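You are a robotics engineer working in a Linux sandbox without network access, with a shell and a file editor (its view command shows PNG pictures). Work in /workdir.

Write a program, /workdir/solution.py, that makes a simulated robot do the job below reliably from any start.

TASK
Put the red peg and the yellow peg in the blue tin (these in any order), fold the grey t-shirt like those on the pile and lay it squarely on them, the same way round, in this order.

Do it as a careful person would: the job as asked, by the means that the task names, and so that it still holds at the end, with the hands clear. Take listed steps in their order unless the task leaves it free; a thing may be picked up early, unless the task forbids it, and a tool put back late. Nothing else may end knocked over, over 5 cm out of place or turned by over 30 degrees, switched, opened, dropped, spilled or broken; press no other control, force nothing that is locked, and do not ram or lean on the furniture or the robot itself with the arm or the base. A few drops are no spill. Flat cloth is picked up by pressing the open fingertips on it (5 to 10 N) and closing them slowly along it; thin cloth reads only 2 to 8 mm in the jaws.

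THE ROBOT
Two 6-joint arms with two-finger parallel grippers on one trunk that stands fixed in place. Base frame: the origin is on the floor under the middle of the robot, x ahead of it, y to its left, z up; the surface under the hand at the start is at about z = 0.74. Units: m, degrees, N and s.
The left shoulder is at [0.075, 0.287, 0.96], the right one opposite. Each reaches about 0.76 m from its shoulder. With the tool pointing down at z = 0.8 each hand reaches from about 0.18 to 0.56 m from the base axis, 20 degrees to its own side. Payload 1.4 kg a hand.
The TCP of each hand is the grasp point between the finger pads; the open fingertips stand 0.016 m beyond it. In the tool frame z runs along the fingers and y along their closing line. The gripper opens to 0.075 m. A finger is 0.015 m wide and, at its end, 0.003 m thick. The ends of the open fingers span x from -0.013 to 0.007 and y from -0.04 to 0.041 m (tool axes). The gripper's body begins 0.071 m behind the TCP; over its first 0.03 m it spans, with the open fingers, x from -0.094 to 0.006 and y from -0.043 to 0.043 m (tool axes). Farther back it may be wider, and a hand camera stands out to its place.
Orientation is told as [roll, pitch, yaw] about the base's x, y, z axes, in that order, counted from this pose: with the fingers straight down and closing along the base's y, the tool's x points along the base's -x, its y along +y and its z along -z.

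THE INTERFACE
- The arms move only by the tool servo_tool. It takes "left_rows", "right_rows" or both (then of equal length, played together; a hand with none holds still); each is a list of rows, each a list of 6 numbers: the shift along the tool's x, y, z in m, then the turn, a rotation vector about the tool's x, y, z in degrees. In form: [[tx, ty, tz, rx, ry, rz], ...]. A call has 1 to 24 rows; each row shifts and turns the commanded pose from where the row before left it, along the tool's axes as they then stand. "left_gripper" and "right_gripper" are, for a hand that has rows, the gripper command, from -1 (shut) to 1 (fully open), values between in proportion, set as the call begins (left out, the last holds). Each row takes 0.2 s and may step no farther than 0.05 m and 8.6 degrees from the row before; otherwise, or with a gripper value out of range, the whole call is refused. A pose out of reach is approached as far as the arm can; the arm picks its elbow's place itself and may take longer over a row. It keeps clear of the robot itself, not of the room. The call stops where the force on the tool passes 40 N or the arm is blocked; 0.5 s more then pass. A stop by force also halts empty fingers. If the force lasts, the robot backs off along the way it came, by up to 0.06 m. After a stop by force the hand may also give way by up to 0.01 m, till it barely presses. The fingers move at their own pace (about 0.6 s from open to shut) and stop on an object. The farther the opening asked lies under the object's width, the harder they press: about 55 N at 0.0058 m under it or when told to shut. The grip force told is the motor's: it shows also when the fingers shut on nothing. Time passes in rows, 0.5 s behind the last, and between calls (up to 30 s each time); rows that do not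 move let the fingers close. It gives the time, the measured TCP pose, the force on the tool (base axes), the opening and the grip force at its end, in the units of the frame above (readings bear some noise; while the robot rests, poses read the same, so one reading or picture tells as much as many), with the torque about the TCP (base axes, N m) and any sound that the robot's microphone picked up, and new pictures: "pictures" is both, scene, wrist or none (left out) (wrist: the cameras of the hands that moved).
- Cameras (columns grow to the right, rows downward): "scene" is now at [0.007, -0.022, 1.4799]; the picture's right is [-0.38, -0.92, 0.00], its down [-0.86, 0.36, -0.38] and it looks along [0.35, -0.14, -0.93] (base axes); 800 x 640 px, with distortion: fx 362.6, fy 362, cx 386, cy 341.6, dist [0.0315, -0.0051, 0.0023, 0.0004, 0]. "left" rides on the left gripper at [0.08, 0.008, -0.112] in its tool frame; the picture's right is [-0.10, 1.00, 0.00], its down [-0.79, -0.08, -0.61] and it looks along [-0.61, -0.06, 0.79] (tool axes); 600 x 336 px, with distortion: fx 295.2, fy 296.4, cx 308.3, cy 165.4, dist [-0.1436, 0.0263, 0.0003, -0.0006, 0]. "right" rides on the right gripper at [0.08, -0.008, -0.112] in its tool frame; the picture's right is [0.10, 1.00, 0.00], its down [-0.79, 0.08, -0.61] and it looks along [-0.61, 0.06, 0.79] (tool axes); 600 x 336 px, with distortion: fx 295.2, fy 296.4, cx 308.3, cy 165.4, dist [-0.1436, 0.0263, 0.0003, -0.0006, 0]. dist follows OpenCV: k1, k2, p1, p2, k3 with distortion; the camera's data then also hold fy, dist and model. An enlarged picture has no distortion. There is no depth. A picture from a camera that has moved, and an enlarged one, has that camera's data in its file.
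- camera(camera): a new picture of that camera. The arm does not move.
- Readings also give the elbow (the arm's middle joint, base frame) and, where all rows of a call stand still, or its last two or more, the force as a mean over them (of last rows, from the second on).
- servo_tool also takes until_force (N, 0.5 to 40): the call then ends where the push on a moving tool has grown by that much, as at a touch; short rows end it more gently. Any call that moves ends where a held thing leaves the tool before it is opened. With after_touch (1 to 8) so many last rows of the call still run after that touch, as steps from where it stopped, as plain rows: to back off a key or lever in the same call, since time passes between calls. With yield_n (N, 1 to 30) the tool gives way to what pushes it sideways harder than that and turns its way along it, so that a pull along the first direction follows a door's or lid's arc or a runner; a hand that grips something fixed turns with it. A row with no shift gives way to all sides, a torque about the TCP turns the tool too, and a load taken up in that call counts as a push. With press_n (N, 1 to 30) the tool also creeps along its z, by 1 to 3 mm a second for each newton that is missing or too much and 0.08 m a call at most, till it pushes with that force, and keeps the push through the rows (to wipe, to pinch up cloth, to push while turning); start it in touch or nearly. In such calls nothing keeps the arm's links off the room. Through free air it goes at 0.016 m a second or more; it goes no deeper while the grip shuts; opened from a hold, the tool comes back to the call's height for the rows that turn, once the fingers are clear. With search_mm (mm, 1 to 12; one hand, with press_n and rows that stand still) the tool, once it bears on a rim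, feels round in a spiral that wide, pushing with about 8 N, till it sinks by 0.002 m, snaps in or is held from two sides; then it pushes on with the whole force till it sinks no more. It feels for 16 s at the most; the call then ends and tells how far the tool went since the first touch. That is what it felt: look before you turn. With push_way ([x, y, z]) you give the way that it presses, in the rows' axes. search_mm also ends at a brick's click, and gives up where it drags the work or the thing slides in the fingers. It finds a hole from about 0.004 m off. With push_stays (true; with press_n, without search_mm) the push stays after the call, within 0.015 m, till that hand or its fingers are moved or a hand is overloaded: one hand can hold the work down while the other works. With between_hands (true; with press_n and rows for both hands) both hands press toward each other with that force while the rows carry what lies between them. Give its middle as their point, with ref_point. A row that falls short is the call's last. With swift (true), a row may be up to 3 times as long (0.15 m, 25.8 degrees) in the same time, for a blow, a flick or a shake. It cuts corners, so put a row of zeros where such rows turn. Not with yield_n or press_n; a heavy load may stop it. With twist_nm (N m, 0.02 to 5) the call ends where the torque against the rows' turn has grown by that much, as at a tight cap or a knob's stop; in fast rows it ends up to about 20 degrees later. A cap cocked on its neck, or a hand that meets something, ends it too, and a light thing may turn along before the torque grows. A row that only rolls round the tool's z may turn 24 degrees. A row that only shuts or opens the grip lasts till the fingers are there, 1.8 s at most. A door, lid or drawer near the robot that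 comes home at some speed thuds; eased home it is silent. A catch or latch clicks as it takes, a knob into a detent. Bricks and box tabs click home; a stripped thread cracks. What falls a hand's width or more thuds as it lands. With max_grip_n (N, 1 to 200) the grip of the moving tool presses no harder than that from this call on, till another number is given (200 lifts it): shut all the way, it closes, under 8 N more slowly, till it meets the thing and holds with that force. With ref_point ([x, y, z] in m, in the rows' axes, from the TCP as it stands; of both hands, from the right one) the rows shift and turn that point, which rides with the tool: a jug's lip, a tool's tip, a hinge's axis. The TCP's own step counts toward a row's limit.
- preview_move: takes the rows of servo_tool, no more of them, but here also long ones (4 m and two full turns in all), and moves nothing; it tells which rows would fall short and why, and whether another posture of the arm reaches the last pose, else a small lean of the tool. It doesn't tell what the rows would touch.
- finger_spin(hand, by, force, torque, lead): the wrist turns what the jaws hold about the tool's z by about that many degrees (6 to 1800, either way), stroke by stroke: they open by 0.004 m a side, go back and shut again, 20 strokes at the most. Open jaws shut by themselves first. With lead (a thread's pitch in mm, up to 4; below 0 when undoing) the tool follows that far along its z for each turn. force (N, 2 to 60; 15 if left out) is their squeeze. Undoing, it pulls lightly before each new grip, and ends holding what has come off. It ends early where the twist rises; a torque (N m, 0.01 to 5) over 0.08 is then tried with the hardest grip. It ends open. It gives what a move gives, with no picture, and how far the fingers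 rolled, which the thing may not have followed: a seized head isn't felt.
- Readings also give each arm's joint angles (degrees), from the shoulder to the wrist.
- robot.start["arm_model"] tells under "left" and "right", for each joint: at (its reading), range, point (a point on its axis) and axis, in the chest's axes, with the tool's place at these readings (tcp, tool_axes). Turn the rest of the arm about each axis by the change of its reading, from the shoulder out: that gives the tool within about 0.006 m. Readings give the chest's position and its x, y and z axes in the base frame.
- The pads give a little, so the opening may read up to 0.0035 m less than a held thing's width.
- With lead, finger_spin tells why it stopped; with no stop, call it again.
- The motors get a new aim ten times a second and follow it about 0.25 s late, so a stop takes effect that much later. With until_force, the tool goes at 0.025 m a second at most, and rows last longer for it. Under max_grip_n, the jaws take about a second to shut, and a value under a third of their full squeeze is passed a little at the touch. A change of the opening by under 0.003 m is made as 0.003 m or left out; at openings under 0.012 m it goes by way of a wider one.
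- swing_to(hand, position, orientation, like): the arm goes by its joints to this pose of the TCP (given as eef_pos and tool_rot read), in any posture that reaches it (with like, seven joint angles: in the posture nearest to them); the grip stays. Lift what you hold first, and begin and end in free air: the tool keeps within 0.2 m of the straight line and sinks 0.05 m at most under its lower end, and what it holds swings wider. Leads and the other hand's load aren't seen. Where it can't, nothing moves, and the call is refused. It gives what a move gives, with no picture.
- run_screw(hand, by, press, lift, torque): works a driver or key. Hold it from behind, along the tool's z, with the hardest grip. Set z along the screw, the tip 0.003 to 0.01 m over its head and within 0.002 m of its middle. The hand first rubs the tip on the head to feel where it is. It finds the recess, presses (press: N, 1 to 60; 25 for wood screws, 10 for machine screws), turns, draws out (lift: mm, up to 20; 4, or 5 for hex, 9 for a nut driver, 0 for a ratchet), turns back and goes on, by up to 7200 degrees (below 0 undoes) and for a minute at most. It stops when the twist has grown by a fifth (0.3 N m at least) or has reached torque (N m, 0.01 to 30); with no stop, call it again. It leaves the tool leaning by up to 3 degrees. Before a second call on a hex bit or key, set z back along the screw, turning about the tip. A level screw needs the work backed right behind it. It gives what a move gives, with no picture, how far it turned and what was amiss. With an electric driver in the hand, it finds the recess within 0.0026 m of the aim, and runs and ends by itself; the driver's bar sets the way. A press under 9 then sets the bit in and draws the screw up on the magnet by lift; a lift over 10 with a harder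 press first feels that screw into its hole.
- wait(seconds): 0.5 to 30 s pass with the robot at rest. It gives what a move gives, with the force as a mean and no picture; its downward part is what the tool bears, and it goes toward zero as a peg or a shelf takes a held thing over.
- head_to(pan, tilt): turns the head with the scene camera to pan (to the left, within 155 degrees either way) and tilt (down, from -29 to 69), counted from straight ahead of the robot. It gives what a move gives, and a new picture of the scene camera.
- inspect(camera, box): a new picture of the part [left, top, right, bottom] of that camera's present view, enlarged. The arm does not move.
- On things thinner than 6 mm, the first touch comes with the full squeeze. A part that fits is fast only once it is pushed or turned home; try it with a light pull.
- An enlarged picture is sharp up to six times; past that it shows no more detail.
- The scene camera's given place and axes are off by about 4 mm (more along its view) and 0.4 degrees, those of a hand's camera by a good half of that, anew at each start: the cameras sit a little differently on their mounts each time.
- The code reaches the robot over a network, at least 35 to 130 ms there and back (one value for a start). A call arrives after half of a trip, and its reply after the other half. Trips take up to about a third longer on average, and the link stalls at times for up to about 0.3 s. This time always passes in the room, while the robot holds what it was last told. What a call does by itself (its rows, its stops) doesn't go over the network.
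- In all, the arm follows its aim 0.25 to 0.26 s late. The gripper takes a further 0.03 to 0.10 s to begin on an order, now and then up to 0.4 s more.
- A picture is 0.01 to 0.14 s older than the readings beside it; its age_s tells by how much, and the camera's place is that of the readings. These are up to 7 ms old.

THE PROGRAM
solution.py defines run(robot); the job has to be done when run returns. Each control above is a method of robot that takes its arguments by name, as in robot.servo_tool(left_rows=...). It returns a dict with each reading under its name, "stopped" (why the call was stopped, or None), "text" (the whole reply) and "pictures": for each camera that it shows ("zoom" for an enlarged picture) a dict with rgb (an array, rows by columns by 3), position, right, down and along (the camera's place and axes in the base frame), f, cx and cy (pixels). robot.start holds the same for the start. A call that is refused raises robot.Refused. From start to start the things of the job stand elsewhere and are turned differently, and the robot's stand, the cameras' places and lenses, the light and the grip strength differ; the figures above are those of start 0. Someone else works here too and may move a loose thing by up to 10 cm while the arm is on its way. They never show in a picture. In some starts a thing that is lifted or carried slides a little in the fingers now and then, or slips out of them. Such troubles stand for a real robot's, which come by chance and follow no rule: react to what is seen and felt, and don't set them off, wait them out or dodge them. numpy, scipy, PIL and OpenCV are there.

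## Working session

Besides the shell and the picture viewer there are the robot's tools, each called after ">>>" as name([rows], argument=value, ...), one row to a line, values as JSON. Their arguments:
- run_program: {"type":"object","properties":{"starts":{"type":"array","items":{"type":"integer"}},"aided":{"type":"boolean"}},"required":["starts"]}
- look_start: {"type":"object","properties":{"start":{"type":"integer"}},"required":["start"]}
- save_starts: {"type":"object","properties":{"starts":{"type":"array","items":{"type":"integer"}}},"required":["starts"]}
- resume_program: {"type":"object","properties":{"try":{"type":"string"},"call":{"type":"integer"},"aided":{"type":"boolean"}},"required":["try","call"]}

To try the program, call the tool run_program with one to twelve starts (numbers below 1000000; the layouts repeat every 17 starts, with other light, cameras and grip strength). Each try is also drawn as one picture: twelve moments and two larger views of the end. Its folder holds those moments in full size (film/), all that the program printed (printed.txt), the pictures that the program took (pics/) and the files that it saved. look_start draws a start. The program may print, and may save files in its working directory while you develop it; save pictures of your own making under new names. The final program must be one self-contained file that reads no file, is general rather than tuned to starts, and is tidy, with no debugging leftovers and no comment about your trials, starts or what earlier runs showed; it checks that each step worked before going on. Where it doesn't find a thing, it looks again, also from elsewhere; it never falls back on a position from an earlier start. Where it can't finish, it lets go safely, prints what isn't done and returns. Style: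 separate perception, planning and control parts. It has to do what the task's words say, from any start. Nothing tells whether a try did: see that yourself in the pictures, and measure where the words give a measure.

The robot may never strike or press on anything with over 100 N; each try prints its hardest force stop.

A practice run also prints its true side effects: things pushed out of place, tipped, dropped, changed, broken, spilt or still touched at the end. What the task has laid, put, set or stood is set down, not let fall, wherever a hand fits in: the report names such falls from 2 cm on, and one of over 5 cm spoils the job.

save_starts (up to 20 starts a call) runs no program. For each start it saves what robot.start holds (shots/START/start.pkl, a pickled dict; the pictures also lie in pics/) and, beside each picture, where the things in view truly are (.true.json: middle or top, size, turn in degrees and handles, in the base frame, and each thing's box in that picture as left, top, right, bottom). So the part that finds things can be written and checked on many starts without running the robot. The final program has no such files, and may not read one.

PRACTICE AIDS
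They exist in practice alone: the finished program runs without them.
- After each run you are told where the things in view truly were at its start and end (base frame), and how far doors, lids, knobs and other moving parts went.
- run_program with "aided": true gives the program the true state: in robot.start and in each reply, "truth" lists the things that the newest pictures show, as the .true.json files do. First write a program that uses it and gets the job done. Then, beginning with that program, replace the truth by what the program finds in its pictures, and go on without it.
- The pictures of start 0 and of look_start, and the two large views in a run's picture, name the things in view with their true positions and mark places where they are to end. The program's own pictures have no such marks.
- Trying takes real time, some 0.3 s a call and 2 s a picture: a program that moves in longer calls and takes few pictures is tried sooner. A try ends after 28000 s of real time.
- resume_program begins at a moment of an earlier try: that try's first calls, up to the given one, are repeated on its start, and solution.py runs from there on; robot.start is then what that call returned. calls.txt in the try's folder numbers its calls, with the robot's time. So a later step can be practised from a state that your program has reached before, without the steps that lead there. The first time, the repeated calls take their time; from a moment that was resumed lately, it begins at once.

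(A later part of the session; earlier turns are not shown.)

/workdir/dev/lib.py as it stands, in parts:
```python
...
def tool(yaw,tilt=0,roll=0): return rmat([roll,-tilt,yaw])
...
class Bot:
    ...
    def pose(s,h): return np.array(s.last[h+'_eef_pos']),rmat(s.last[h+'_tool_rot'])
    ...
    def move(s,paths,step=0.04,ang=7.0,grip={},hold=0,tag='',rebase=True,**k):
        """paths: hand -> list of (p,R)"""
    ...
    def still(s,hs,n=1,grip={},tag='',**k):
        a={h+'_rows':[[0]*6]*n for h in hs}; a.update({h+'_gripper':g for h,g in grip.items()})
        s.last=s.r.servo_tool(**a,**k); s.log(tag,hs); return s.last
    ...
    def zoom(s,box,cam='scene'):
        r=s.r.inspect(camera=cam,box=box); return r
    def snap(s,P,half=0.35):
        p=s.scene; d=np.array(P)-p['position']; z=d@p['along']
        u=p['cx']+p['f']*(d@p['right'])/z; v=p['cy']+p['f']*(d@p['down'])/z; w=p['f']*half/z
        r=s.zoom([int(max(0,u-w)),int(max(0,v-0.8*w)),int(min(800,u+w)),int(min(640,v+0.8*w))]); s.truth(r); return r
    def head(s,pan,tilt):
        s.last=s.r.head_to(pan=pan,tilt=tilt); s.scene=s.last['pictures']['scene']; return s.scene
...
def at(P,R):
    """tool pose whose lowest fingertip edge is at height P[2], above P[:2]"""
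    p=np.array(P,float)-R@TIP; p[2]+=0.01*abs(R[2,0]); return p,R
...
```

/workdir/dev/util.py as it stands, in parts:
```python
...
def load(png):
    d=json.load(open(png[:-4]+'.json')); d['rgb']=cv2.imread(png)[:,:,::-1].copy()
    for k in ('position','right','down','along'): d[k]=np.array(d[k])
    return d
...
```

View /workdir/tmp/a.png

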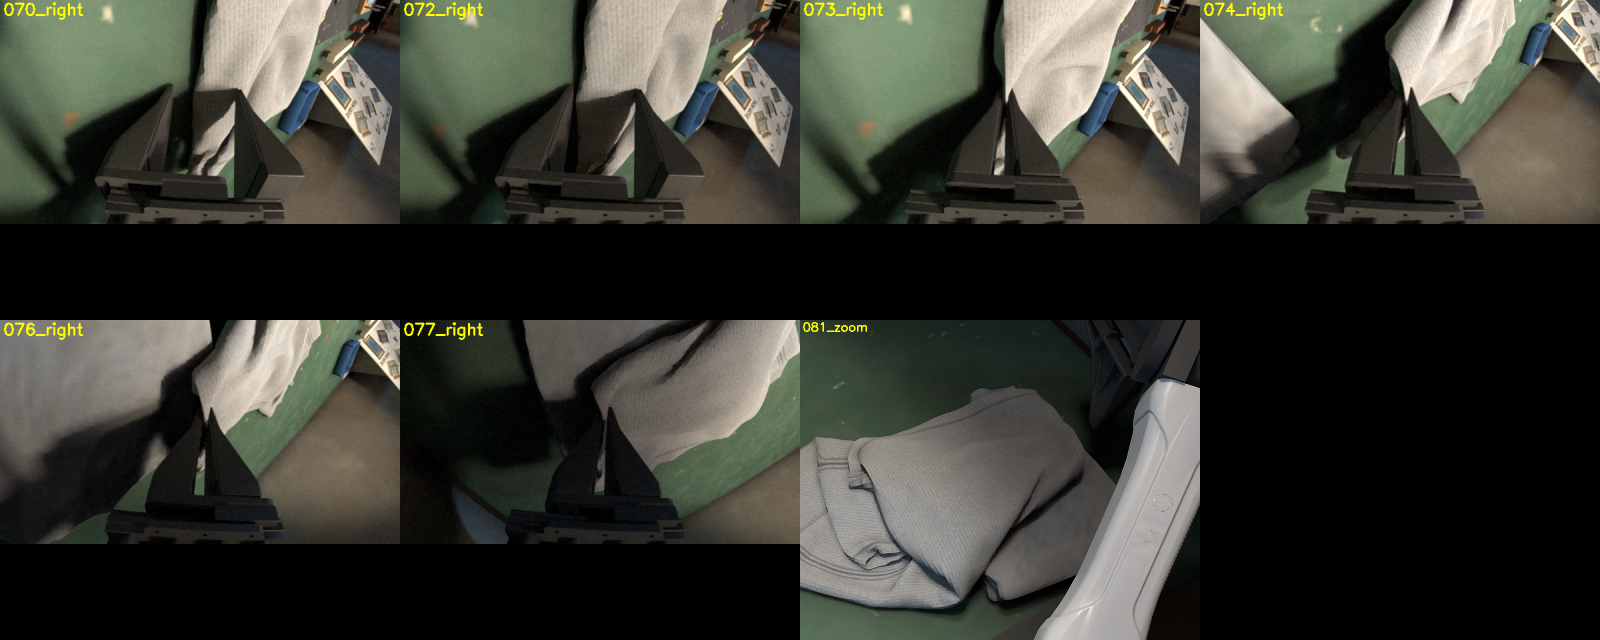

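```bash
cd /workdir; ls; ls dev runs; cat dev/lib.py; cat dev/util.py; cat dev/show.py; cat dev/mk.sh
```

```text
dev
pics
runs
shots
solution.py
start0
tmp
dev:
exp.py
exp_b.py
kin0.py
lib.py
mk.sh
show.py
util.py

runs:
002_start1
003_start0
004_start0
005_start0
006_start0
007_start0
008_start0
009_start0
010_start0
011_start0
012_start0
013_start0
014_start0
import numpy as np, pickle, cv2, time
from scipy.spatial.transform import Rotation as Rot
np.set_printoptions(precision=4,suppress=True,linewidth=200)
DOWN=np.diag([-1.,1.,-1.])
TABLE=0.74
def rmat(rpy): return Rot.from_euler('xyz',rpy,degrees=True).as_matrix()@DOWN
def rpy(R): return Rot.from_matrix(R@DOWN).as_euler('xyz',degrees=True)
def tool(yaw,tilt=0,roll=0): return rmat([roll,-tilt,yaw])
BASE={'left':np.array([0.06,0.3,0.96]),'right':np.array([0.06,-0.3,0.96])}
def ik(h,p,R):
    """returns joints (deg) and margins"""
    W=p-0.044*R[:,0]-0.1663*R[:,2]-BASE[h]
    az=np.arctan2(W[1],W[0]); rad=np.array([np.cos(az),np.sin(az),0]); a=np.array([-rad[1],rad[0],0])
    z=R[:,2]; zr,za,zz=z@rad,z@a,z[2]
    pitch=np.arctan2(-zr,-zz)
    side=np.arcsin(np.clip(za,-1,1))
    b=np.cos(pitch)*rad-np.sin(pitch)*np.array([0,0,1.])
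    roll=np.arctan2(-R[:,0]@np.cross(b,z),-R[:,0]@b)
    r=W@rad+0.074*np.sin(pitch)-0.02; hh=W[2]+0.074*np.cos(pitch)
    d=np.hypot(r,hh); L1,L2=0.264,np.hypot(0.245,0.06)
    slack=L1+L2-d
    c=np.clip((L1*L1+d*d-L2*L2)/(2*L1*d),-1,1)
    q2=np.arctan2(r,hh)-np.arccos(c)
    e=np.pi-np.arccos(np.clip((L1*L1+L2*L2-d*d)/(2*L1*L2),-1,1))
    q4=np.degrees(e)+np.degrees(np.arctan2(0.06,0.245))
    q2=np.degrees(q2)
    q5=90+np.degrees(pitch)-q2-(q4-90)
    return np.array([np.degrees(az),q2,q4,q5,np.degrees(side),np.degrees(roll)]),slack
def margin(h,p,R):
    q,s=ik(h,np.asarray(p,float),R)
    return min(s*1000,88-abs(q[3]),118-abs(q[5]),175-q[2],88-abs(q[4]))
def slerp(Ra,Rb,t): return Ra@Rot.from_rotvec(Rot.from_matrix(Ra.T@Rb).as_rotvec()*t).as_matrix()
def angle(Ra,Rb): return np.degrees(Rot.from_matrix(Ra.T@Rb).magnitude())
QUIET=('close','near','above','aside','park','up','open')
class Bot:
    def __init__(s,robot):
        s.r=robot; s.last=robot.start; s.cmd={h:s.pose(h) for h in BASE}; s.n=0
    def pose(s,h): return np.array(s.last[h+'_eef_pos']),rmat(s.last[h+'_tool_rot'])
    def log(s,tag,hands=('left','right')):
        L=s.last
        for h in hands:
            if tag in QUIET: continue
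            print(f"{L['clock']:.1f} {tag} {h[0]} p={L[h+'_eef_pos']} rot={L[h+'_tool_rot']} F={L[h+'_ft_force']} w={L[h+'_grip_width']} gf={L[h+'_grasp_force']} cmd={s.cmd[h][0]}",L['stopped'] or '')
        for l in L['text'].split('\n'):
            if not l.startswith(('left_','right_','clock','chest','head','left joints','right joints','stops so','stopped in')): print('     !',l[:250])
    def move(s,paths,step=0.04,ang=7.0,grip={},hold=0,tag='',rebase=True,**k):
        """paths: hand -> list of (p,R)"""
        hs=list(paths); cur={h:(s.pose(h) if rebase else s.cmd[h]) for h in hs}
        seq={h:[cur[h]] for h in hs}
        for i in range(len(paths[hs[0]])):
            n=1
            for h in hs:
                p0,R0=seq[h][-1];p1,R1=paths[h][i]
                n=max(n,int(np.ceil(np.linalg.norm(np.array(p1)-p0)/step)),int(np.ceil(angle(R0,R1)/ang)))
            for h in hs:
                p0,R0=seq[h][-1];p1,R1=paths[h][i]
                seq[h]+=[(p0+(np.array(p1)-p0)*j/n,slerp(R0,R1,j/n)) for j in range(1,n+1)]
        rows={h:[[float(v) for v in np.r_[a[1].T@(b[0]-a[0]),np.degrees(Rot.from_matrix(a[1].T@b[1]).as_rotvec())]] for a,b in zip(seq[h],seq[h][1:])]+[[0]*6]*hold for h in hs}
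        N=len(rows[hs[0]])
        for i in range(0,N,24):
            a={h+'_rows':rows[h][i:i+24] for h in hs}
            a.update({h+'_gripper':g for h,g in grip.items()})
            s.last=s.r.servo_tool(**a,**k)
            if s.last['stopped']: break
        for h in hs: s.cmd[h]=seq[h][-1]
        s.log(tag,hs); return s.last
    def go(s,h,p,R,g=None,**k): return s.move({h:[(np.array(p,float),R)]},grip={} if g is None else {h:g},**k)
    def still(s,hs,n=1,grip={},tag='',**k):
        a={h+'_rows':[[0]*6]*n for h in hs}; a.update({h+'_gripper':g for h,g in grip.items()})
        s.last=s.r.servo_tool(**a,**k); s.log(tag,hs); return s.last
    def truth(s,r=None):
        for t in (r or s.last).get('truth',[]):
            if t['name']=='grey t-shirt': print('   TRUTH',{k:v for k,v in t.items() if k in('own_corners','neck','top_z','lies_open')})
    def zoom(s,box,cam='scene'):
        r=s.r.inspect(camera=cam,box=box); return r
    def snap(s,P,half=0.35):
        p=s.scene; d=np.array(P)-p['position']; z=d@p['along']
        u=p['cx']+p['f']*(d@p['right'])/z; v=p['cy']+p['f']*(d@p['down'])/z; w=p['f']*half/z
        r=s.zoom([int(max(0,u-w)),int(max(0,v-0.8*w)),int(min(800,u+w)),int(min(640,v+0.8*w))]); s.truth(r); return r
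    def head(s,pan,tilt):
        s.last=s.r.head_to(pan=pan,tilt=tilt); s.scene=s.last['pictures']['scene']; return s.scene
PARK={'left':([0.2,0.55,0.98],tool(50,5)),'right':([0.10,-0.6,0.98],tool(-75,10))}
def preview(b,paths):
    a={}
    for h,pl in paths.items():
        seq=[b.pose(h)]+[(np.array(p,float),R) for p,R in pl]
        a[h+'_rows']=[[float(v) for v in np.r_[x[1].T@(y[0]-x[0]),np.degrees(Rot.from_matrix(x[1].T@y[1]).as_rotvec())]] for x,y in zip(seq,seq[1:])]
    return b.r.preview_move(**a)['text']
TIP=np.array([-0.003,0,0.016])
def at(P,R):
    """tool pose whose lowest fingertip edge is at height P[2], above P[:2]"""
    p=np.array(P,float)-R@TIP; p[2]+=0.01*abs(R[2,0]); return p,R
def gcmd(w): return float(np.clip(w/0.0375-1,-1,1))
def tip(b,h):
    p,R=b.pose(h); t=p+R@TIP; t[2]-=0.01*abs(R[2,0]); return t
def pinch(b,h,xy,R,w=0.04,z=TABLE,pics=False,steps=(0.012,),press=7):
    k={'pictures':'wrist'} if pics else {}
    b.move({h:[at([*xy,z+0.012],R)]},grip={h:gcmd(w)},hold=1,step=0.03,tag='near')
    way=[float(v) for v in R.T@[0,0,-1]]
    d=np.array([*xy,z+0.005])-tip(b,h); d[2]=min(d[2],0)
    b.move({h:[(b.pose(h)[0]+d,R)]},hold=3,press_n=press,push_way=way,tag='press')
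    for i in range(4):
        if b.last[h+'_mean force'][2]>4: break
        b.still([h],4,press_n=press,push_way=way,tag='press')
    if pics: b.r.camera(camera=h)
    for s in steps: b.still([h],1,{h:gcmd(s)},press_n=press,push_way=way,tag='close')
    b.still([h],1,{h:-1},tag='shut',**k)
    return tip(b,h)

def shirt(r): return [t for t in r['truth'] if t['name']=='grey t-shirt'][0]
def lower(P,R,w):
    """tool pose with the lower fingertip at P"""
    s=-np.sign(R[2,1])
    return np.array(P,float)-R@(TIP+[0,s*(w/2+0.003),0]),R
def lowtip(b,h,w):
    p,R=b.pose(h); s=-np.sign(R[2,1]); return p+R@(TIP+[0,s*(w/2+0.003),0])
import numpy as np, cv2, pickle, json, glob
def load(png):
    d=json.load(open(png[:-4]+'.json')); d['rgb']=cv2.imread(png)[:,:,::-1].copy()
    for k in ('position','right','down','along'): d[k]=np.array(d[k])
    return d
def project(p,P):
    P=np.asarray(P,float)-p['position']
    x=P@p['right']; y=P@p['down']; z=P@p['along']
    z=np.where(z>1e-3,z,np.nan)
    x=x/z;y=y/z
    k1,k2,p1,p2,k3=p.get('dist',[0]*5) if p.get('dist') is not None else [0]*5
    r2=x*x+y*y; g=1+k1*r2+k2*r2*r2+k3*r2**3
    xd=x*g+2*p1*x*y+p2*(r2+2*x*x); yd=y*g+p1*(r2+2*y*y)+2*p2*x*y
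    u=p['f']*xd+p['cx']; v=p.get('fy',p['f'])*yd+p['cy']
    bad=r2>3
    return np.stack([np.where(bad,np.nan,u),np.where(bad,np.nan,v)],-1)
def ray(p,uv):
    K=np.array([[p['f'],0,p['cx']],[0,p.get('fy',p['f']),p['cy']],[0,0,1.]])
    n=cv2.undistortPoints(np.array(uv,float).reshape(-1,1,2),K,np.array(p.get('dist',[0]*5),float)).reshape(-1,2)
    return n[:,:1]*p['right']+n[:,1:]*p['down']+p['along']
def onplane(p,uv,z):
    d=ray(p,uv); return p['position']+d*((z-p['position'][2])/d[:,2:3])
def top(p,z=0.743,x=(0.1,0.85),y=(-0.8,0.35),res=0.00125,grid=True):
    xs=np.arange(x[1],x[0],-res); ys=np.arange(y[1],y[0],-res)
    Y,X=np.meshgrid(ys,xs)
    uv=np.nan_to_num(project(p,np.stack([X,Y,X*0+z],-1)),nan=-10).astype(np.float32)
    im=cv2.remap(p['rgb'],uv[...,0],uv[...,1],cv2.INTER_LINEAR)[:,:,::-1].copy()
    if grid:
        for gx in np.arange(np.ceil(x[0]*10)/10,x[1],0.1):
            r=int(round((x[1]-gx)/res)); cv2.putText(im,'%.1f'%gx,(0,r),0,0.4,(0,255,255),1)
            for gy in np.arange(np.ceil(y[0]*10)/10,y[1],0.1):
                c=int(round((y[1]-gy)/res)); cv2.drawMarker(im,(c,r),(0,255,255),0,5,1)
        for gy in np.arange(np.ceil(y[0]*10)/10,y[1],0.1):
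            c=int(round((y[1]-gy)/res)); cv2.putText(im,'%.1f'%gy,(c-12,10),0,0.4,(0,255,255),1)
    return im
def sheet(ims,cols,w=None):
    if w: ims=[cv2.resize(i,(w,int(i.shape[0]*w/i.shape[1])),interpolation=cv2.INTER_AREA) for i in ims]
    H=max(i.shape[0] for i in ims); W=max(i.shape[1] for i in ims)
    rows=(len(ims)+cols-1)//cols
    o=np.zeros((rows*H,cols*W,3),np.uint8)
    for k,i in enumerate(ims): o[k//cols*H:k//cols*H+i.shape[0],k%cols*W:k%cols*W+i.shape[1]]=i
    return o
import sys; sys.path.insert(0,'/workdir/dev')
from util import *
# usage: show.py run pattern cols width
run=sys.argv[1]
if run=='last': run=sorted(glob.glob('/workdir/runs/*'))[-1]
elif not run.startswith('/'): run=glob.glob(f'/workdir/runs/{run}_*')[0]
fs=[]
for pat in sys.argv[2].split(','): fs+=sorted(glob.glob(f'{run}/pics/*{pat}.png'))
fs=[f for f in fs if not f.split('/')[-1].startswith('000')]
ims=[]
for f in fs:
    i=cv2.imread(f); cv2.putText(i,f.split('/')[-1][:-4],(5,22),0,0.8,(0,255,255),2); ims.append(i)
cv2.imwrite('/workdir/tmp/a.png',sheet(ims,int(sys.argv[3]),int(sys.argv[4])))
cat dev/lib.py dev/exp.py > solution.py
```

```bash
cd /workdir; cat dev/exp_b.py; echo ------; cat dev/exp.py; echo -----; sed -n '/^def run/,$p' runs/006_start0/solution.py
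```

```text
def run(robot):
    b=Bot(robot)
    b.head(-10,64)
    X,Y=0.25,-0.008
    Rl,Rr=tool(-45,22),tool(15,28)
    sl=np.array([X+0.378,Y-0.268]); hm=np.array([X+0.048,Y-0.176])
    b.move({'right':[at([*sl,0.83],Rr)],'left':[at([0.29,-0.1,0.79],Rl)]},tag='above')
    a=pinch(b,'right',sl,Rr)
    c=pinch(b,'left',hm,Rl,pics=True)
    F=0.1075
    rs,rh=0.255-F,0.163-F
    def P(h,ang,k=1.0):
        ang=np.radians(ang)
        if h=='right': return [X+0.376,Y-F-rs*np.cos(ang),TABLE+0.005+k*rs*np.sin(ang)]
        return [X+0.05,Y-F-rh*np.cos(ang),TABLE+0.005+k*rh*np.sin(ang)]
    A=(30,60,90,120,150,170)
    b.move({'right':[at(P('right',t,0.9),tool(15+15*t/170,28+15*t/170)) for t in A],
            'left':[at(P('left',t,0.9),slerp(Rl,tool(-10,5,-35),min(1,t/120))) for t in A]},step=0.02,tag='fold',pictures='wrist')
    b.still(['left','right'],1,{'left':gcmd(0.02),'right':gcmd(0.025)},tag='open')
    b.move({h:[(b.pose(h)[0]+[0,0.02,0.01],b.pose(h)[1]),(b.pose(h)[0]+[0,0.02,0.08],b.pose(h)[1])] for h in BASE},step=0.03,tag='up')
    b.move({'left':[([0.33,0.27,0.92],tool(-40,15))],'right':[([0.33,-0.3,0.92],tool(40,15))]},tag='aside')
    b.snap([0.48,-0.0,0.74],0.3)
    S={'left':1,'right':-1}
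    Rh={h:tool(-90*S[h],25) for h in S}
    b.move({h:[at([X+0.008,Y+0.075*S[h],0.8],Rh[h])] for h in S},tag='above')
    g={h:pinch(b,h,[X+0.008,Y+0.075*S[h]],Rh[h],w=0.045,z=TABLE+0.004) for h in S}
    b.move({h:[at([x,g[h][1],z],Rh[h]) for x,z in [(0.255,0.79),(0.25,0.9),(0.24,0.975)]] for h in S},grip={h:-1 for h in S},step=0.025,tag='half',pictures='scene')
    n=shirt(b.last)['neck']; print('neck',n)
    xe=n[0]-0.03; xf=n[0]-0.245
    b.move({h:[at([x,n[1]+0.075*S[h],z],Rh[h]) for x,z in [(xf,0.965),(xf+0.08,0.94),(xf+0.16,0.875),(xe,0.80),(xe,0.765)]] for h in S},step=0.025,tag='half',pictures='both')
    b.still(['left','right'],1,{'left':gcmd(0.03),'right':gcmd(0.03)},tag='open')
    b.move({h:[(b.pose(h)[0]+[0.02,0,0.01],b.pose(h)[1]),(b.pose(h)[0]+[0.02,0,0.08],b.pose(h)[1])] for h in BASE},step=0.03,tag='up')
    b.move({'left':[([0.33,0.33,0.92],tool(-40,15))],'right':[([0.33,-0.3,0.92],tool(40,15))]},tag='aside')
    b.snap([0.42,-0.0,0.74],0.25)
------
def run(robot):
    b=Bot(robot)
    b.head(-30,62)
    h='right'; R=tool(0,0,45); w=0.05
    x=0.46
    for p in ([x,-0.17,0.75],[x,-0.09,0.74]): print(margin(h,*lower(p,R,w)))
    b.move({h:[lower([x,-0.17,0.82],R,w),lower([x,-0.17,0.75],R,w)]},grip={h:gcmd(w)},hold=1,tag='above')
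    way=[float(v) for v in R.T@[0,0,-1]]
    b.move({h:[(b.pose(h)[0]+[0,0,-0.006],R)]},hold=5,press_n=3,push_way=way,tag='press')
    print(lowtip(b,h,w))
    t=lowtip(b,h,w)
    b.move({h:[lower(t+[0,0,0.003],R,w),lower(t+[0,0.03,0.003],R,w)]},step=0.008,tag='slide',pictures='wrist')
    print(lowtip(b,h,w))
    b.move({h:[lower(t+[0,0.075,0.002],R,w)]},step=0.008,tag='slide',pictures='wrist')
    t=lowtip(b,h,w); print(t)
    b.move({h:[lower(t+[0,0,0.005],R,0.005)]},step=0.008,hold=2,grip={h:-1},tag='shut',pictures='wrist')
    R2=tool(-15,0,40)
    b.move({h:[lower([x-0.01,-0.2,0.76],R2,0.005),lower([x-0.06,-0.36,0.795],R2,0.005)]},grip={h:-1},step=0.02,tag='drag',pictures='wrist')
    b.move({h:[lower([x-0.10,-0.48,0.795],R2,0.005)]},step=0.015,tag='drag',pictures='wrist')
    R3=tool(-15,0,15)
    b.move({h:[lower([x-0.15,-0.62,0.79],R3,0.005)]},step=0.015,tag='drag',pictures='wrist')
    b.still([h],1,{h:gcmd(0.035)},tag='open')
    b.move({h:[lower(p,R3,0.005) for p in ([x-0.155,-0.65,0.81],[x-0.155,-0.65,0.9])]+[PARK[h]]},step=0.04,tag='up')
    b.snap([0.32,-0.54,0.78],0.22)
-----
def run(robot):
    b=Bot(robot)
    b.head(-10,64)
    x0,y0=0.184,-0.18
    Rl,Rr=tool(-18,20),tool(0,-25)
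    sl=np.array([x0+0.375,y0+0.265]); hm=np.array([x0+0.025,y0+0.175])
    b.move({'left':[at([*sl,0.85],Rl)],'right':[at([*hm,0.85],Rr)]},tag='above')
    a=pinch(b,'left',sl,Rl,pics=True)
    c=pinch(b,'right',hm,Rr,pics=True)
    X,Y=0.25,0.0
    F=0.1075
    rl,rr=0.252-F,0.160-F
    def P(h,ang,k=1.0):
        ang=np.radians(ang)
        if h=='left': return [X+0.372,Y+F+rl*np.cos(ang),TABLE+0.005+k*rl*np.sin(ang)]
        return [X+0.025,Y+F+rr*np.cos(ang),TABLE+0.005+k*rr*np.sin(ang)]
    b.move({'left':[at(a+[0.01,0,0.05],Rl)],'right':[at(c+[0.01,0,0.02],Rr)]},step=0.02,tag='lift')
    b.move({'left':[at(np.array(P('left',35))-[0,0.08,0],tool(-15,30)),at(P('left',35),tool(-10,30))],
            'right':[at(np.array(P('right',35))-[0,0.08,0],tool(0,-15,20)),at(P('right',35),tool(5,-5,35))]},step=0.02,tag='drag',pictures='both')
    A=(60,90,120,150,170)
    b.move({'left':[at(P('left',t,0.85),tool(-10-20*t/170,30+13*t/170)) for t in A],
            'right':[at(P('right',t,0.85),tool(5,-5,45)) for t in A]},step=0.02,tag='fold',pictures='both')
    b.still(['left','right'],1,{'left':gcmd(0.025),'right':gcmd(0.02)},tag='open')
    b.move({h:[(b.pose(h)[0]+[0,-0.02,0.01],b.pose(h)[1]),(b.pose(h)[0]+[0,-0.02,0.08],b.pose(h)[1])] for h in BASE},step=0.02,tag='up')
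    b.move({'left':[([0.35,0.3,0.95],tool(0,15))],'right':[([0.35,-0.35,0.95],tool(0,15))]},tag='aside')
    b.snap([0.48,-0.05,0.74])
```

View /workdir/start0/pics/000_scene.png

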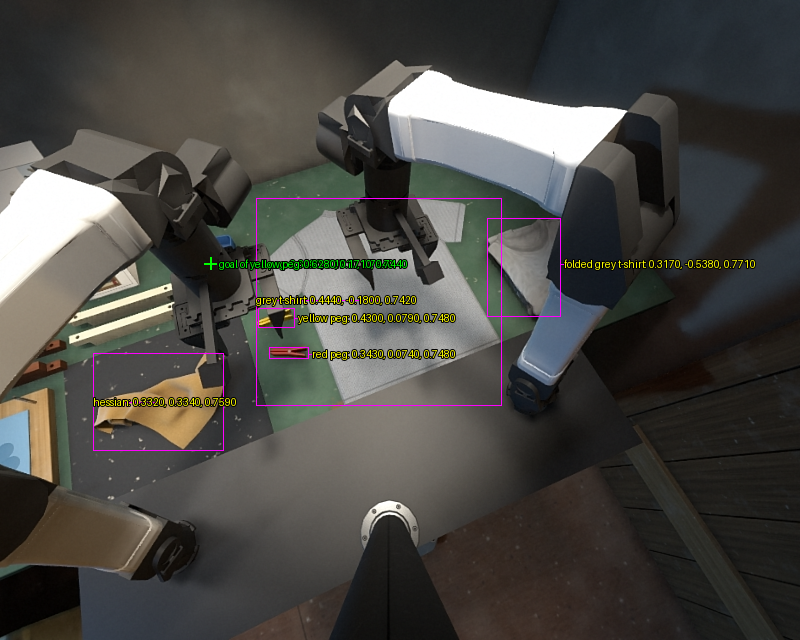

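```bash
cd /workdir; ls runs/010_start0 runs/010_start0/pics runs/014_start0 runs/014_start0/pics; cat shots/0/pics/*scene.true.json | python3 -c "
import json,sys
d=json.load(sys.stdin)
for t in (d if isinstance(d,list) else d.get('things',d)): print(t)
"; python3 dev/show.py 010 zoom 2 700
```

```text
runs/010_start0:
calls.txt
film
film.png
pics
printed.txt
solution.py

runs/010_start0/pics:
026_scene.json
026_scene.png
036_left.json
036_left.png
038_left.json
038_left.png
039_left.json
039_left.png
039_right.json
039_right.png
045_zoom.json
045_zoom.png
058_scene.json
058_scene.png
059_left.json
059_left.png
059_right.json
059_right.png
059_scene.json
059_scene.png
063_zoom.json
063_zoom.png

runs/014_start0:
calls.txt
film
film.png
pics
printed.txt
solution.py

runs/014_start0/pics:
067_scene.json
067_scene.png
070_right.json
070_right.png
072_right.json
072_right.png
073_right.json
073_right.png
074_right.json
074_right.png
076_right.json
076_right.png
077_right.json
077_right.png
081_zoom.json
081_zoom.png
{'name': 'red peg', 'centre': [0.343, 0.074, 0.748], 'size': [0.076, 0.02, 0.016], 'yaw': -112.0, 'tilt': 0, 'foot_top_z': [0.74, 0.756], 'box': [269, 347, 308, 358]}
{'name': 'peg tin', 'top': [0.628, 0.171, 0.744], 'size': [0.094, 0.104], 'yaw': -102.0}
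{'name': 'yellow peg', 'centre': [0.43, 0.079, 0.748], 'size': [0.076, 0.02, 0.016], 'yaw': -90.0, 'tilt': 0, 'foot_top_z': [0.74, 0.756], 'box': [258, 308, 294, 327]}
{'name': 'grey t-shirt', 'centre': [0.444, -0.18, 0.742], 'corners': [[0.571, 0.095, 0.743], [0.184, 0.002, 0.743], [0.184, -0.362, 0.742], [0.571, -0.455, 0.743]], 'top_z': 0.747, 'own_corners': [[0.184, -0.362, 0.742], [0.184, 0.002, 0.743], [0.571, 0.095, 0.743], [0.571, -0.455, 0.743]], 'lies_open': 1.0, 'neck': [0.668, -0.18, 0.742], 'box': [256, 198, 501, 405]}
{'name': 'hessian', 'centre': [0.332, 0.334, 0.759], 'corners': [[0.354, 0.441, 0.768], [0.229, 0.319, 0.743], [0.334, 0.206, 0.762], [0.417, 0.236, 0.743]], 'top_z': 0.798, 'own_corners': [[0.314, 0.443, 0.743], [0.346, 0.346, 0.743], [0.417, 0.236, 0.743], [0.229, 0.319, 0.743]], 'lies_open': 0.35, 'box': [93, 353, 223, 450]}
{'name': 'folded grey t-shirt', 'centre': [0.317, -0.538, 0.771], 'size': [0.215, 0.244, 0.021], 'yaw': -91.0, 'tilt': 0, 'foot_top_z': [0.761, 0.781], 'box': [487, 218, 560, 316]}
```

View /workdir/tmp/a.png

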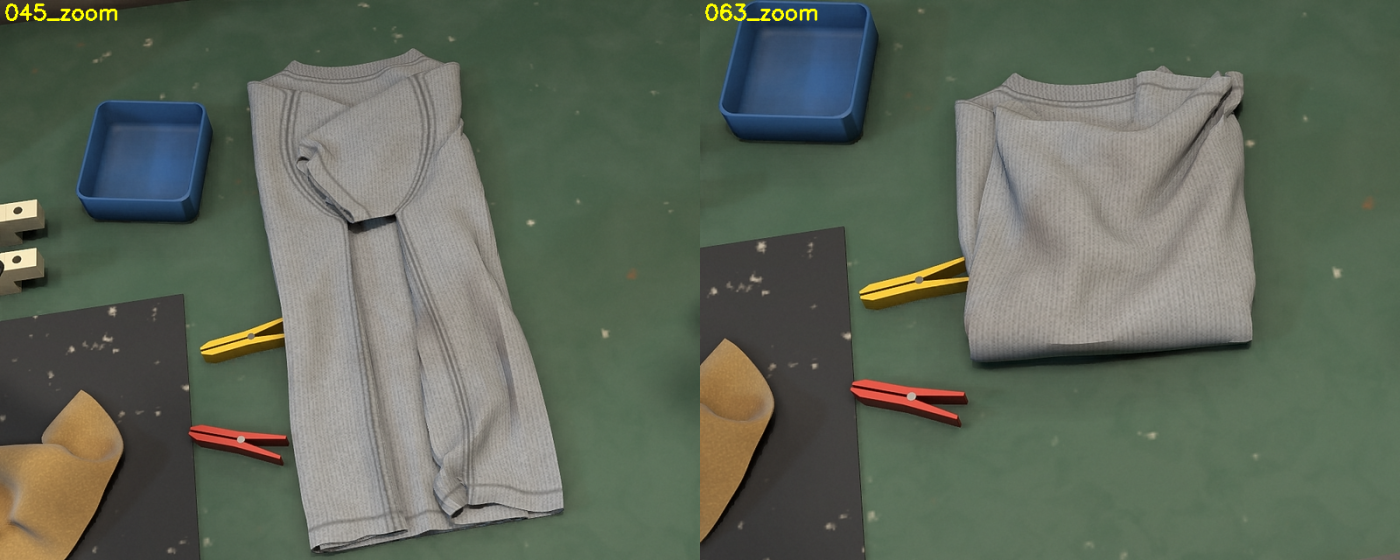

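```bash
cd /workdir; python3 - <<'E'
import sys; sys.path.insert(0,'dev')
from util import *
for r in sorted(glob.glob('runs/*')):
    print(r,[f.split('/')[-1][:-4] for f in sorted(glob.glob(r+'/pics/*zoom.png'))])
E
python3 dev/show.py 003 zoom 2 700; cp tmp/a.png tmp/b.png; python3 dev/show.py 014 zoom,right 3 600
```

```text
runs/002_start1 []
runs/003_start0 ['005_zoom', '006_zoom']
runs/004_start0 ['022_zoom']
runs/005_start0 []
runs/006_start0 ['024_zoom']
runs/007_start0 []
runs/008_start0 []
runs/009_start0 ['044_zoom', '064_zoom']
runs/010_start0 ['045_zoom', '063_zoom']
runs/011_start0 ['078_zoom', '085_zoom']
runs/012_start0 ['078_zoom', '080_zoom', '090_zoom']
runs/013_start0 ['079_zoom']
runs/014_start0 ['081_zoom']
```

View /workdir/tmp/b.png

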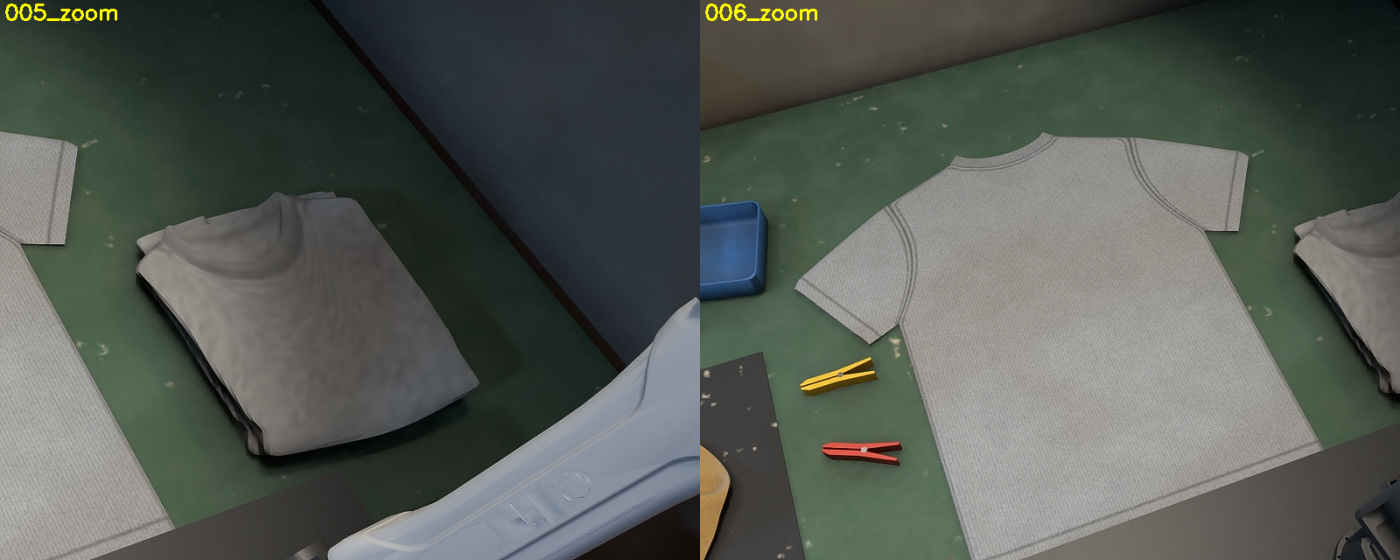

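View /workdir/tmp/a.png

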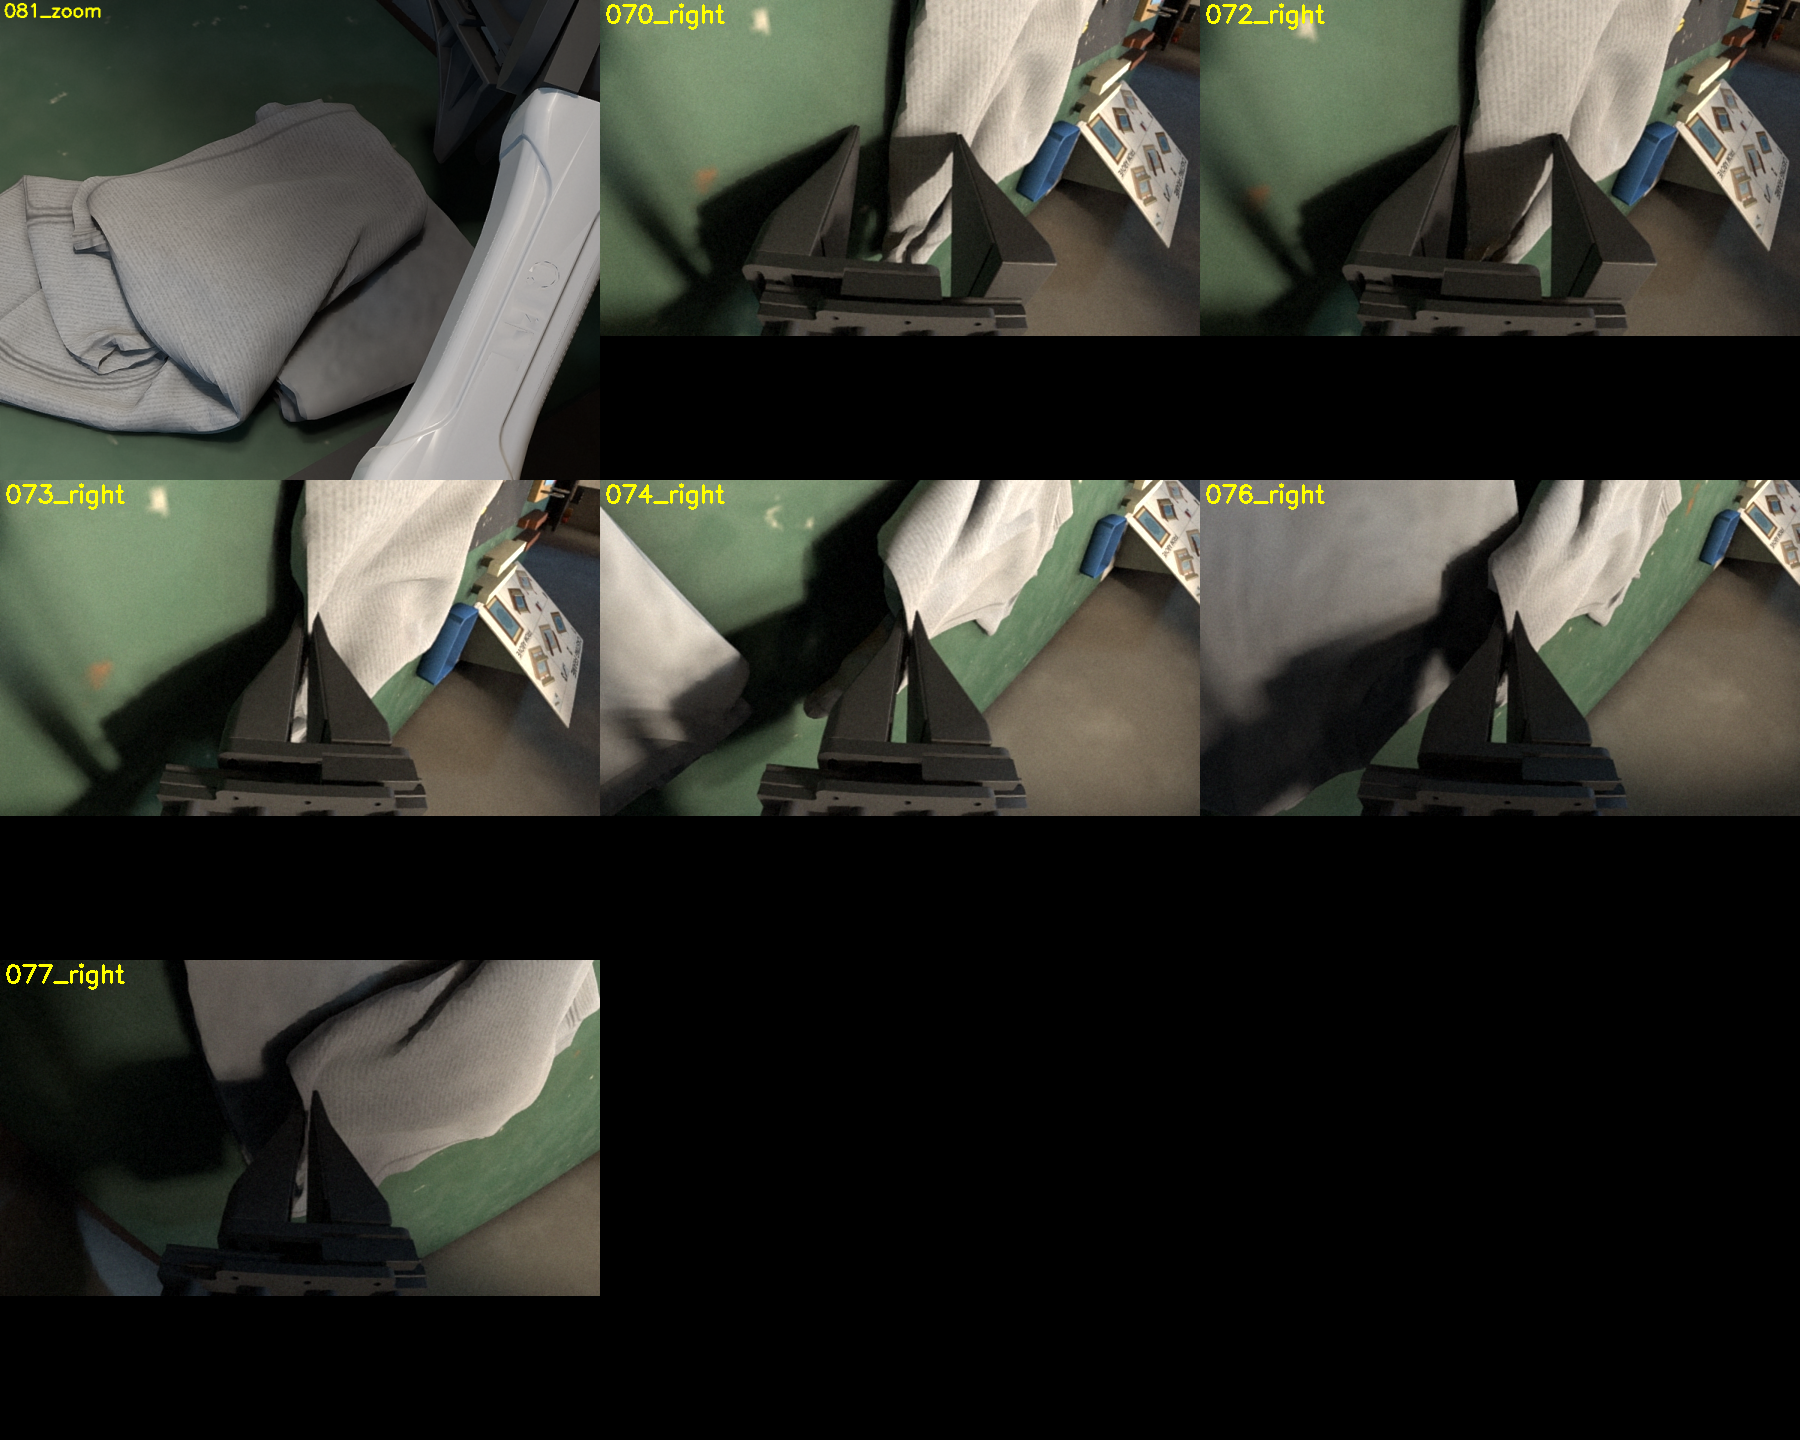

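```bash
cd /workdir; python3 - <<'E'
import json
for s in range(17):
    import glob
    d=json.load(open(glob.glob(f'shots/{s}/pics/*scene.true.json')[0]))
    d=d if isinstance(d,list) else d['things']
    T={t['name']:t for t in d}
    p=T.get('folded grey t-shirt'); sh=T['grey t-shirt']
    print(s,'pile',p and (p['centre'][:2],p['yaw']+90),'hem',sh['own_corners'][0][0],'yc',sh['neck'][1],'tin',T.get('peg tin',{}).get('top'),[T[k]['centre'][:2] for k in('red peg','yellow peg') if k in T])
E
cat > dev/exp.py <<'E'
def run(robot):
    b=Bot(robot)
    b.head(-25,60)
    h='right'; R=tool(20,12)
    b.move({h:[at([0.46,-0.07,0.82],R),at([0.46,-0.07,0.765],R)]},grip={h:1},hold=1,tag='above')
    way=[float(v) for v in R.T@[0,0,-1]]
    b.still([h],6,press_n=4,push_way=way,tag='press')
    p,_=b.pose(h)
    b.move({h:[(p+[0.03,-0.12,0],R)]},step=0.012,press_n=4,push_way=way,tag='slide',pictures='wrist')
    p,_=b.pose(h)
    b.move({h:[(p+[0,0,0.08],R),([0.3,-0.45,0.95],tool(-20,10))]},tag='up')
    b.snap([0.48,-0.15,0.74],0.3)
E
sh dev/mk.sh
```

```text
0 pile ([0.317, -0.538], -1.0) hem 0.184 yc -0.18 tin [0.628, 0.171, 0.744] [[0.343, 0.074], [0.43, 0.079]]
1 pile None hem 0.234 yc -0.13 tin [0.618, 0.217, 0.744] [[0.329, 0.105], [0.476, 0.113]]
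2 pile ([0.404, -0.501], -3.0) hem 0.234 yc -0.13 tin [0.744, 0.129, 0.744] [[0.373, 0.106], [0.466, 0.129]]
3 pile None hem 0.184 yc -0.08 tin [0.655, 0.287, 0.744] [[0.313, 0.151], [0.406, 0.149]]
4 pile None hem 0.184 yc -0.18 tin [0.622, 0.171, 0.744] [[0.332, 0.068], [0.44, 0.09]]
5 pile ([0.39, -0.578], 1.0) hem 0.184 yc -0.18 tin [0.586, 0.18, 0.744] [[0.237, 0.036], [0.376, 0.063]]
6 pile None hem 0.184 yc -0.18 tin [0.644, 0.169, 0.744] [[0.344, 0.055], [0.417, 0.078]]
7 pile ([0.367, -0.623], -11.0) hem 0.184 yc -0.23 tin [0.688, 0.079, 0.744] [[0.335, 0.014], [0.402, 0.022]]
8 pile None hem 0.284 yc -0.13 tin [0.797, 0.155, 0.744] [[0.429, 0.123], [0.501, 0.135]]
9 pile ([0.317, -0.498], 2.0) hem 0.184 yc -0.18 tin [0.662, 0.122, 0.744] [[0.312, 0.053], [0.45, 0.089]]
10 pile ([0.322, -0.505], 10.0) hem 0.184 yc -0.13 tin [0.635, 0.219, 0.744] [[0.286, 0.092], [0.377, 0.097]]
11 pile None hem 0.234 yc -0.13 tin [0.729, 0.19, 0.744] [[0.355, 0.135], [0.467, 0.122]]
12 pile None hem 0.184 yc -0.13 tin [0.668, 0.206, 0.744] [[0.316, 0.176], [0.539, 0.223]]
13 pile None hem 0.234 yc -0.13 tin [0.698, 0.186, 0.744] [[0.319, 0.139], [0.423, 0.103]]
14 pile ([0.344, -0.562], 12.0) hem 0.184 yc -0.18 tin [0.627, 0.185, 0.744] [[0.333, 0.051], [0.411, 0.062]]
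15 pile None hem 0.234 yc -0.18 tin [0.695, 0.151, 0.744] [[0.365, 0.068], [0.456, 0.092]]
16 pile None hem 0.184 yc -0.18 tin [0.618, 0.17, 0.744] [[0.305, 0.068], [0.429, 0.077]]
```

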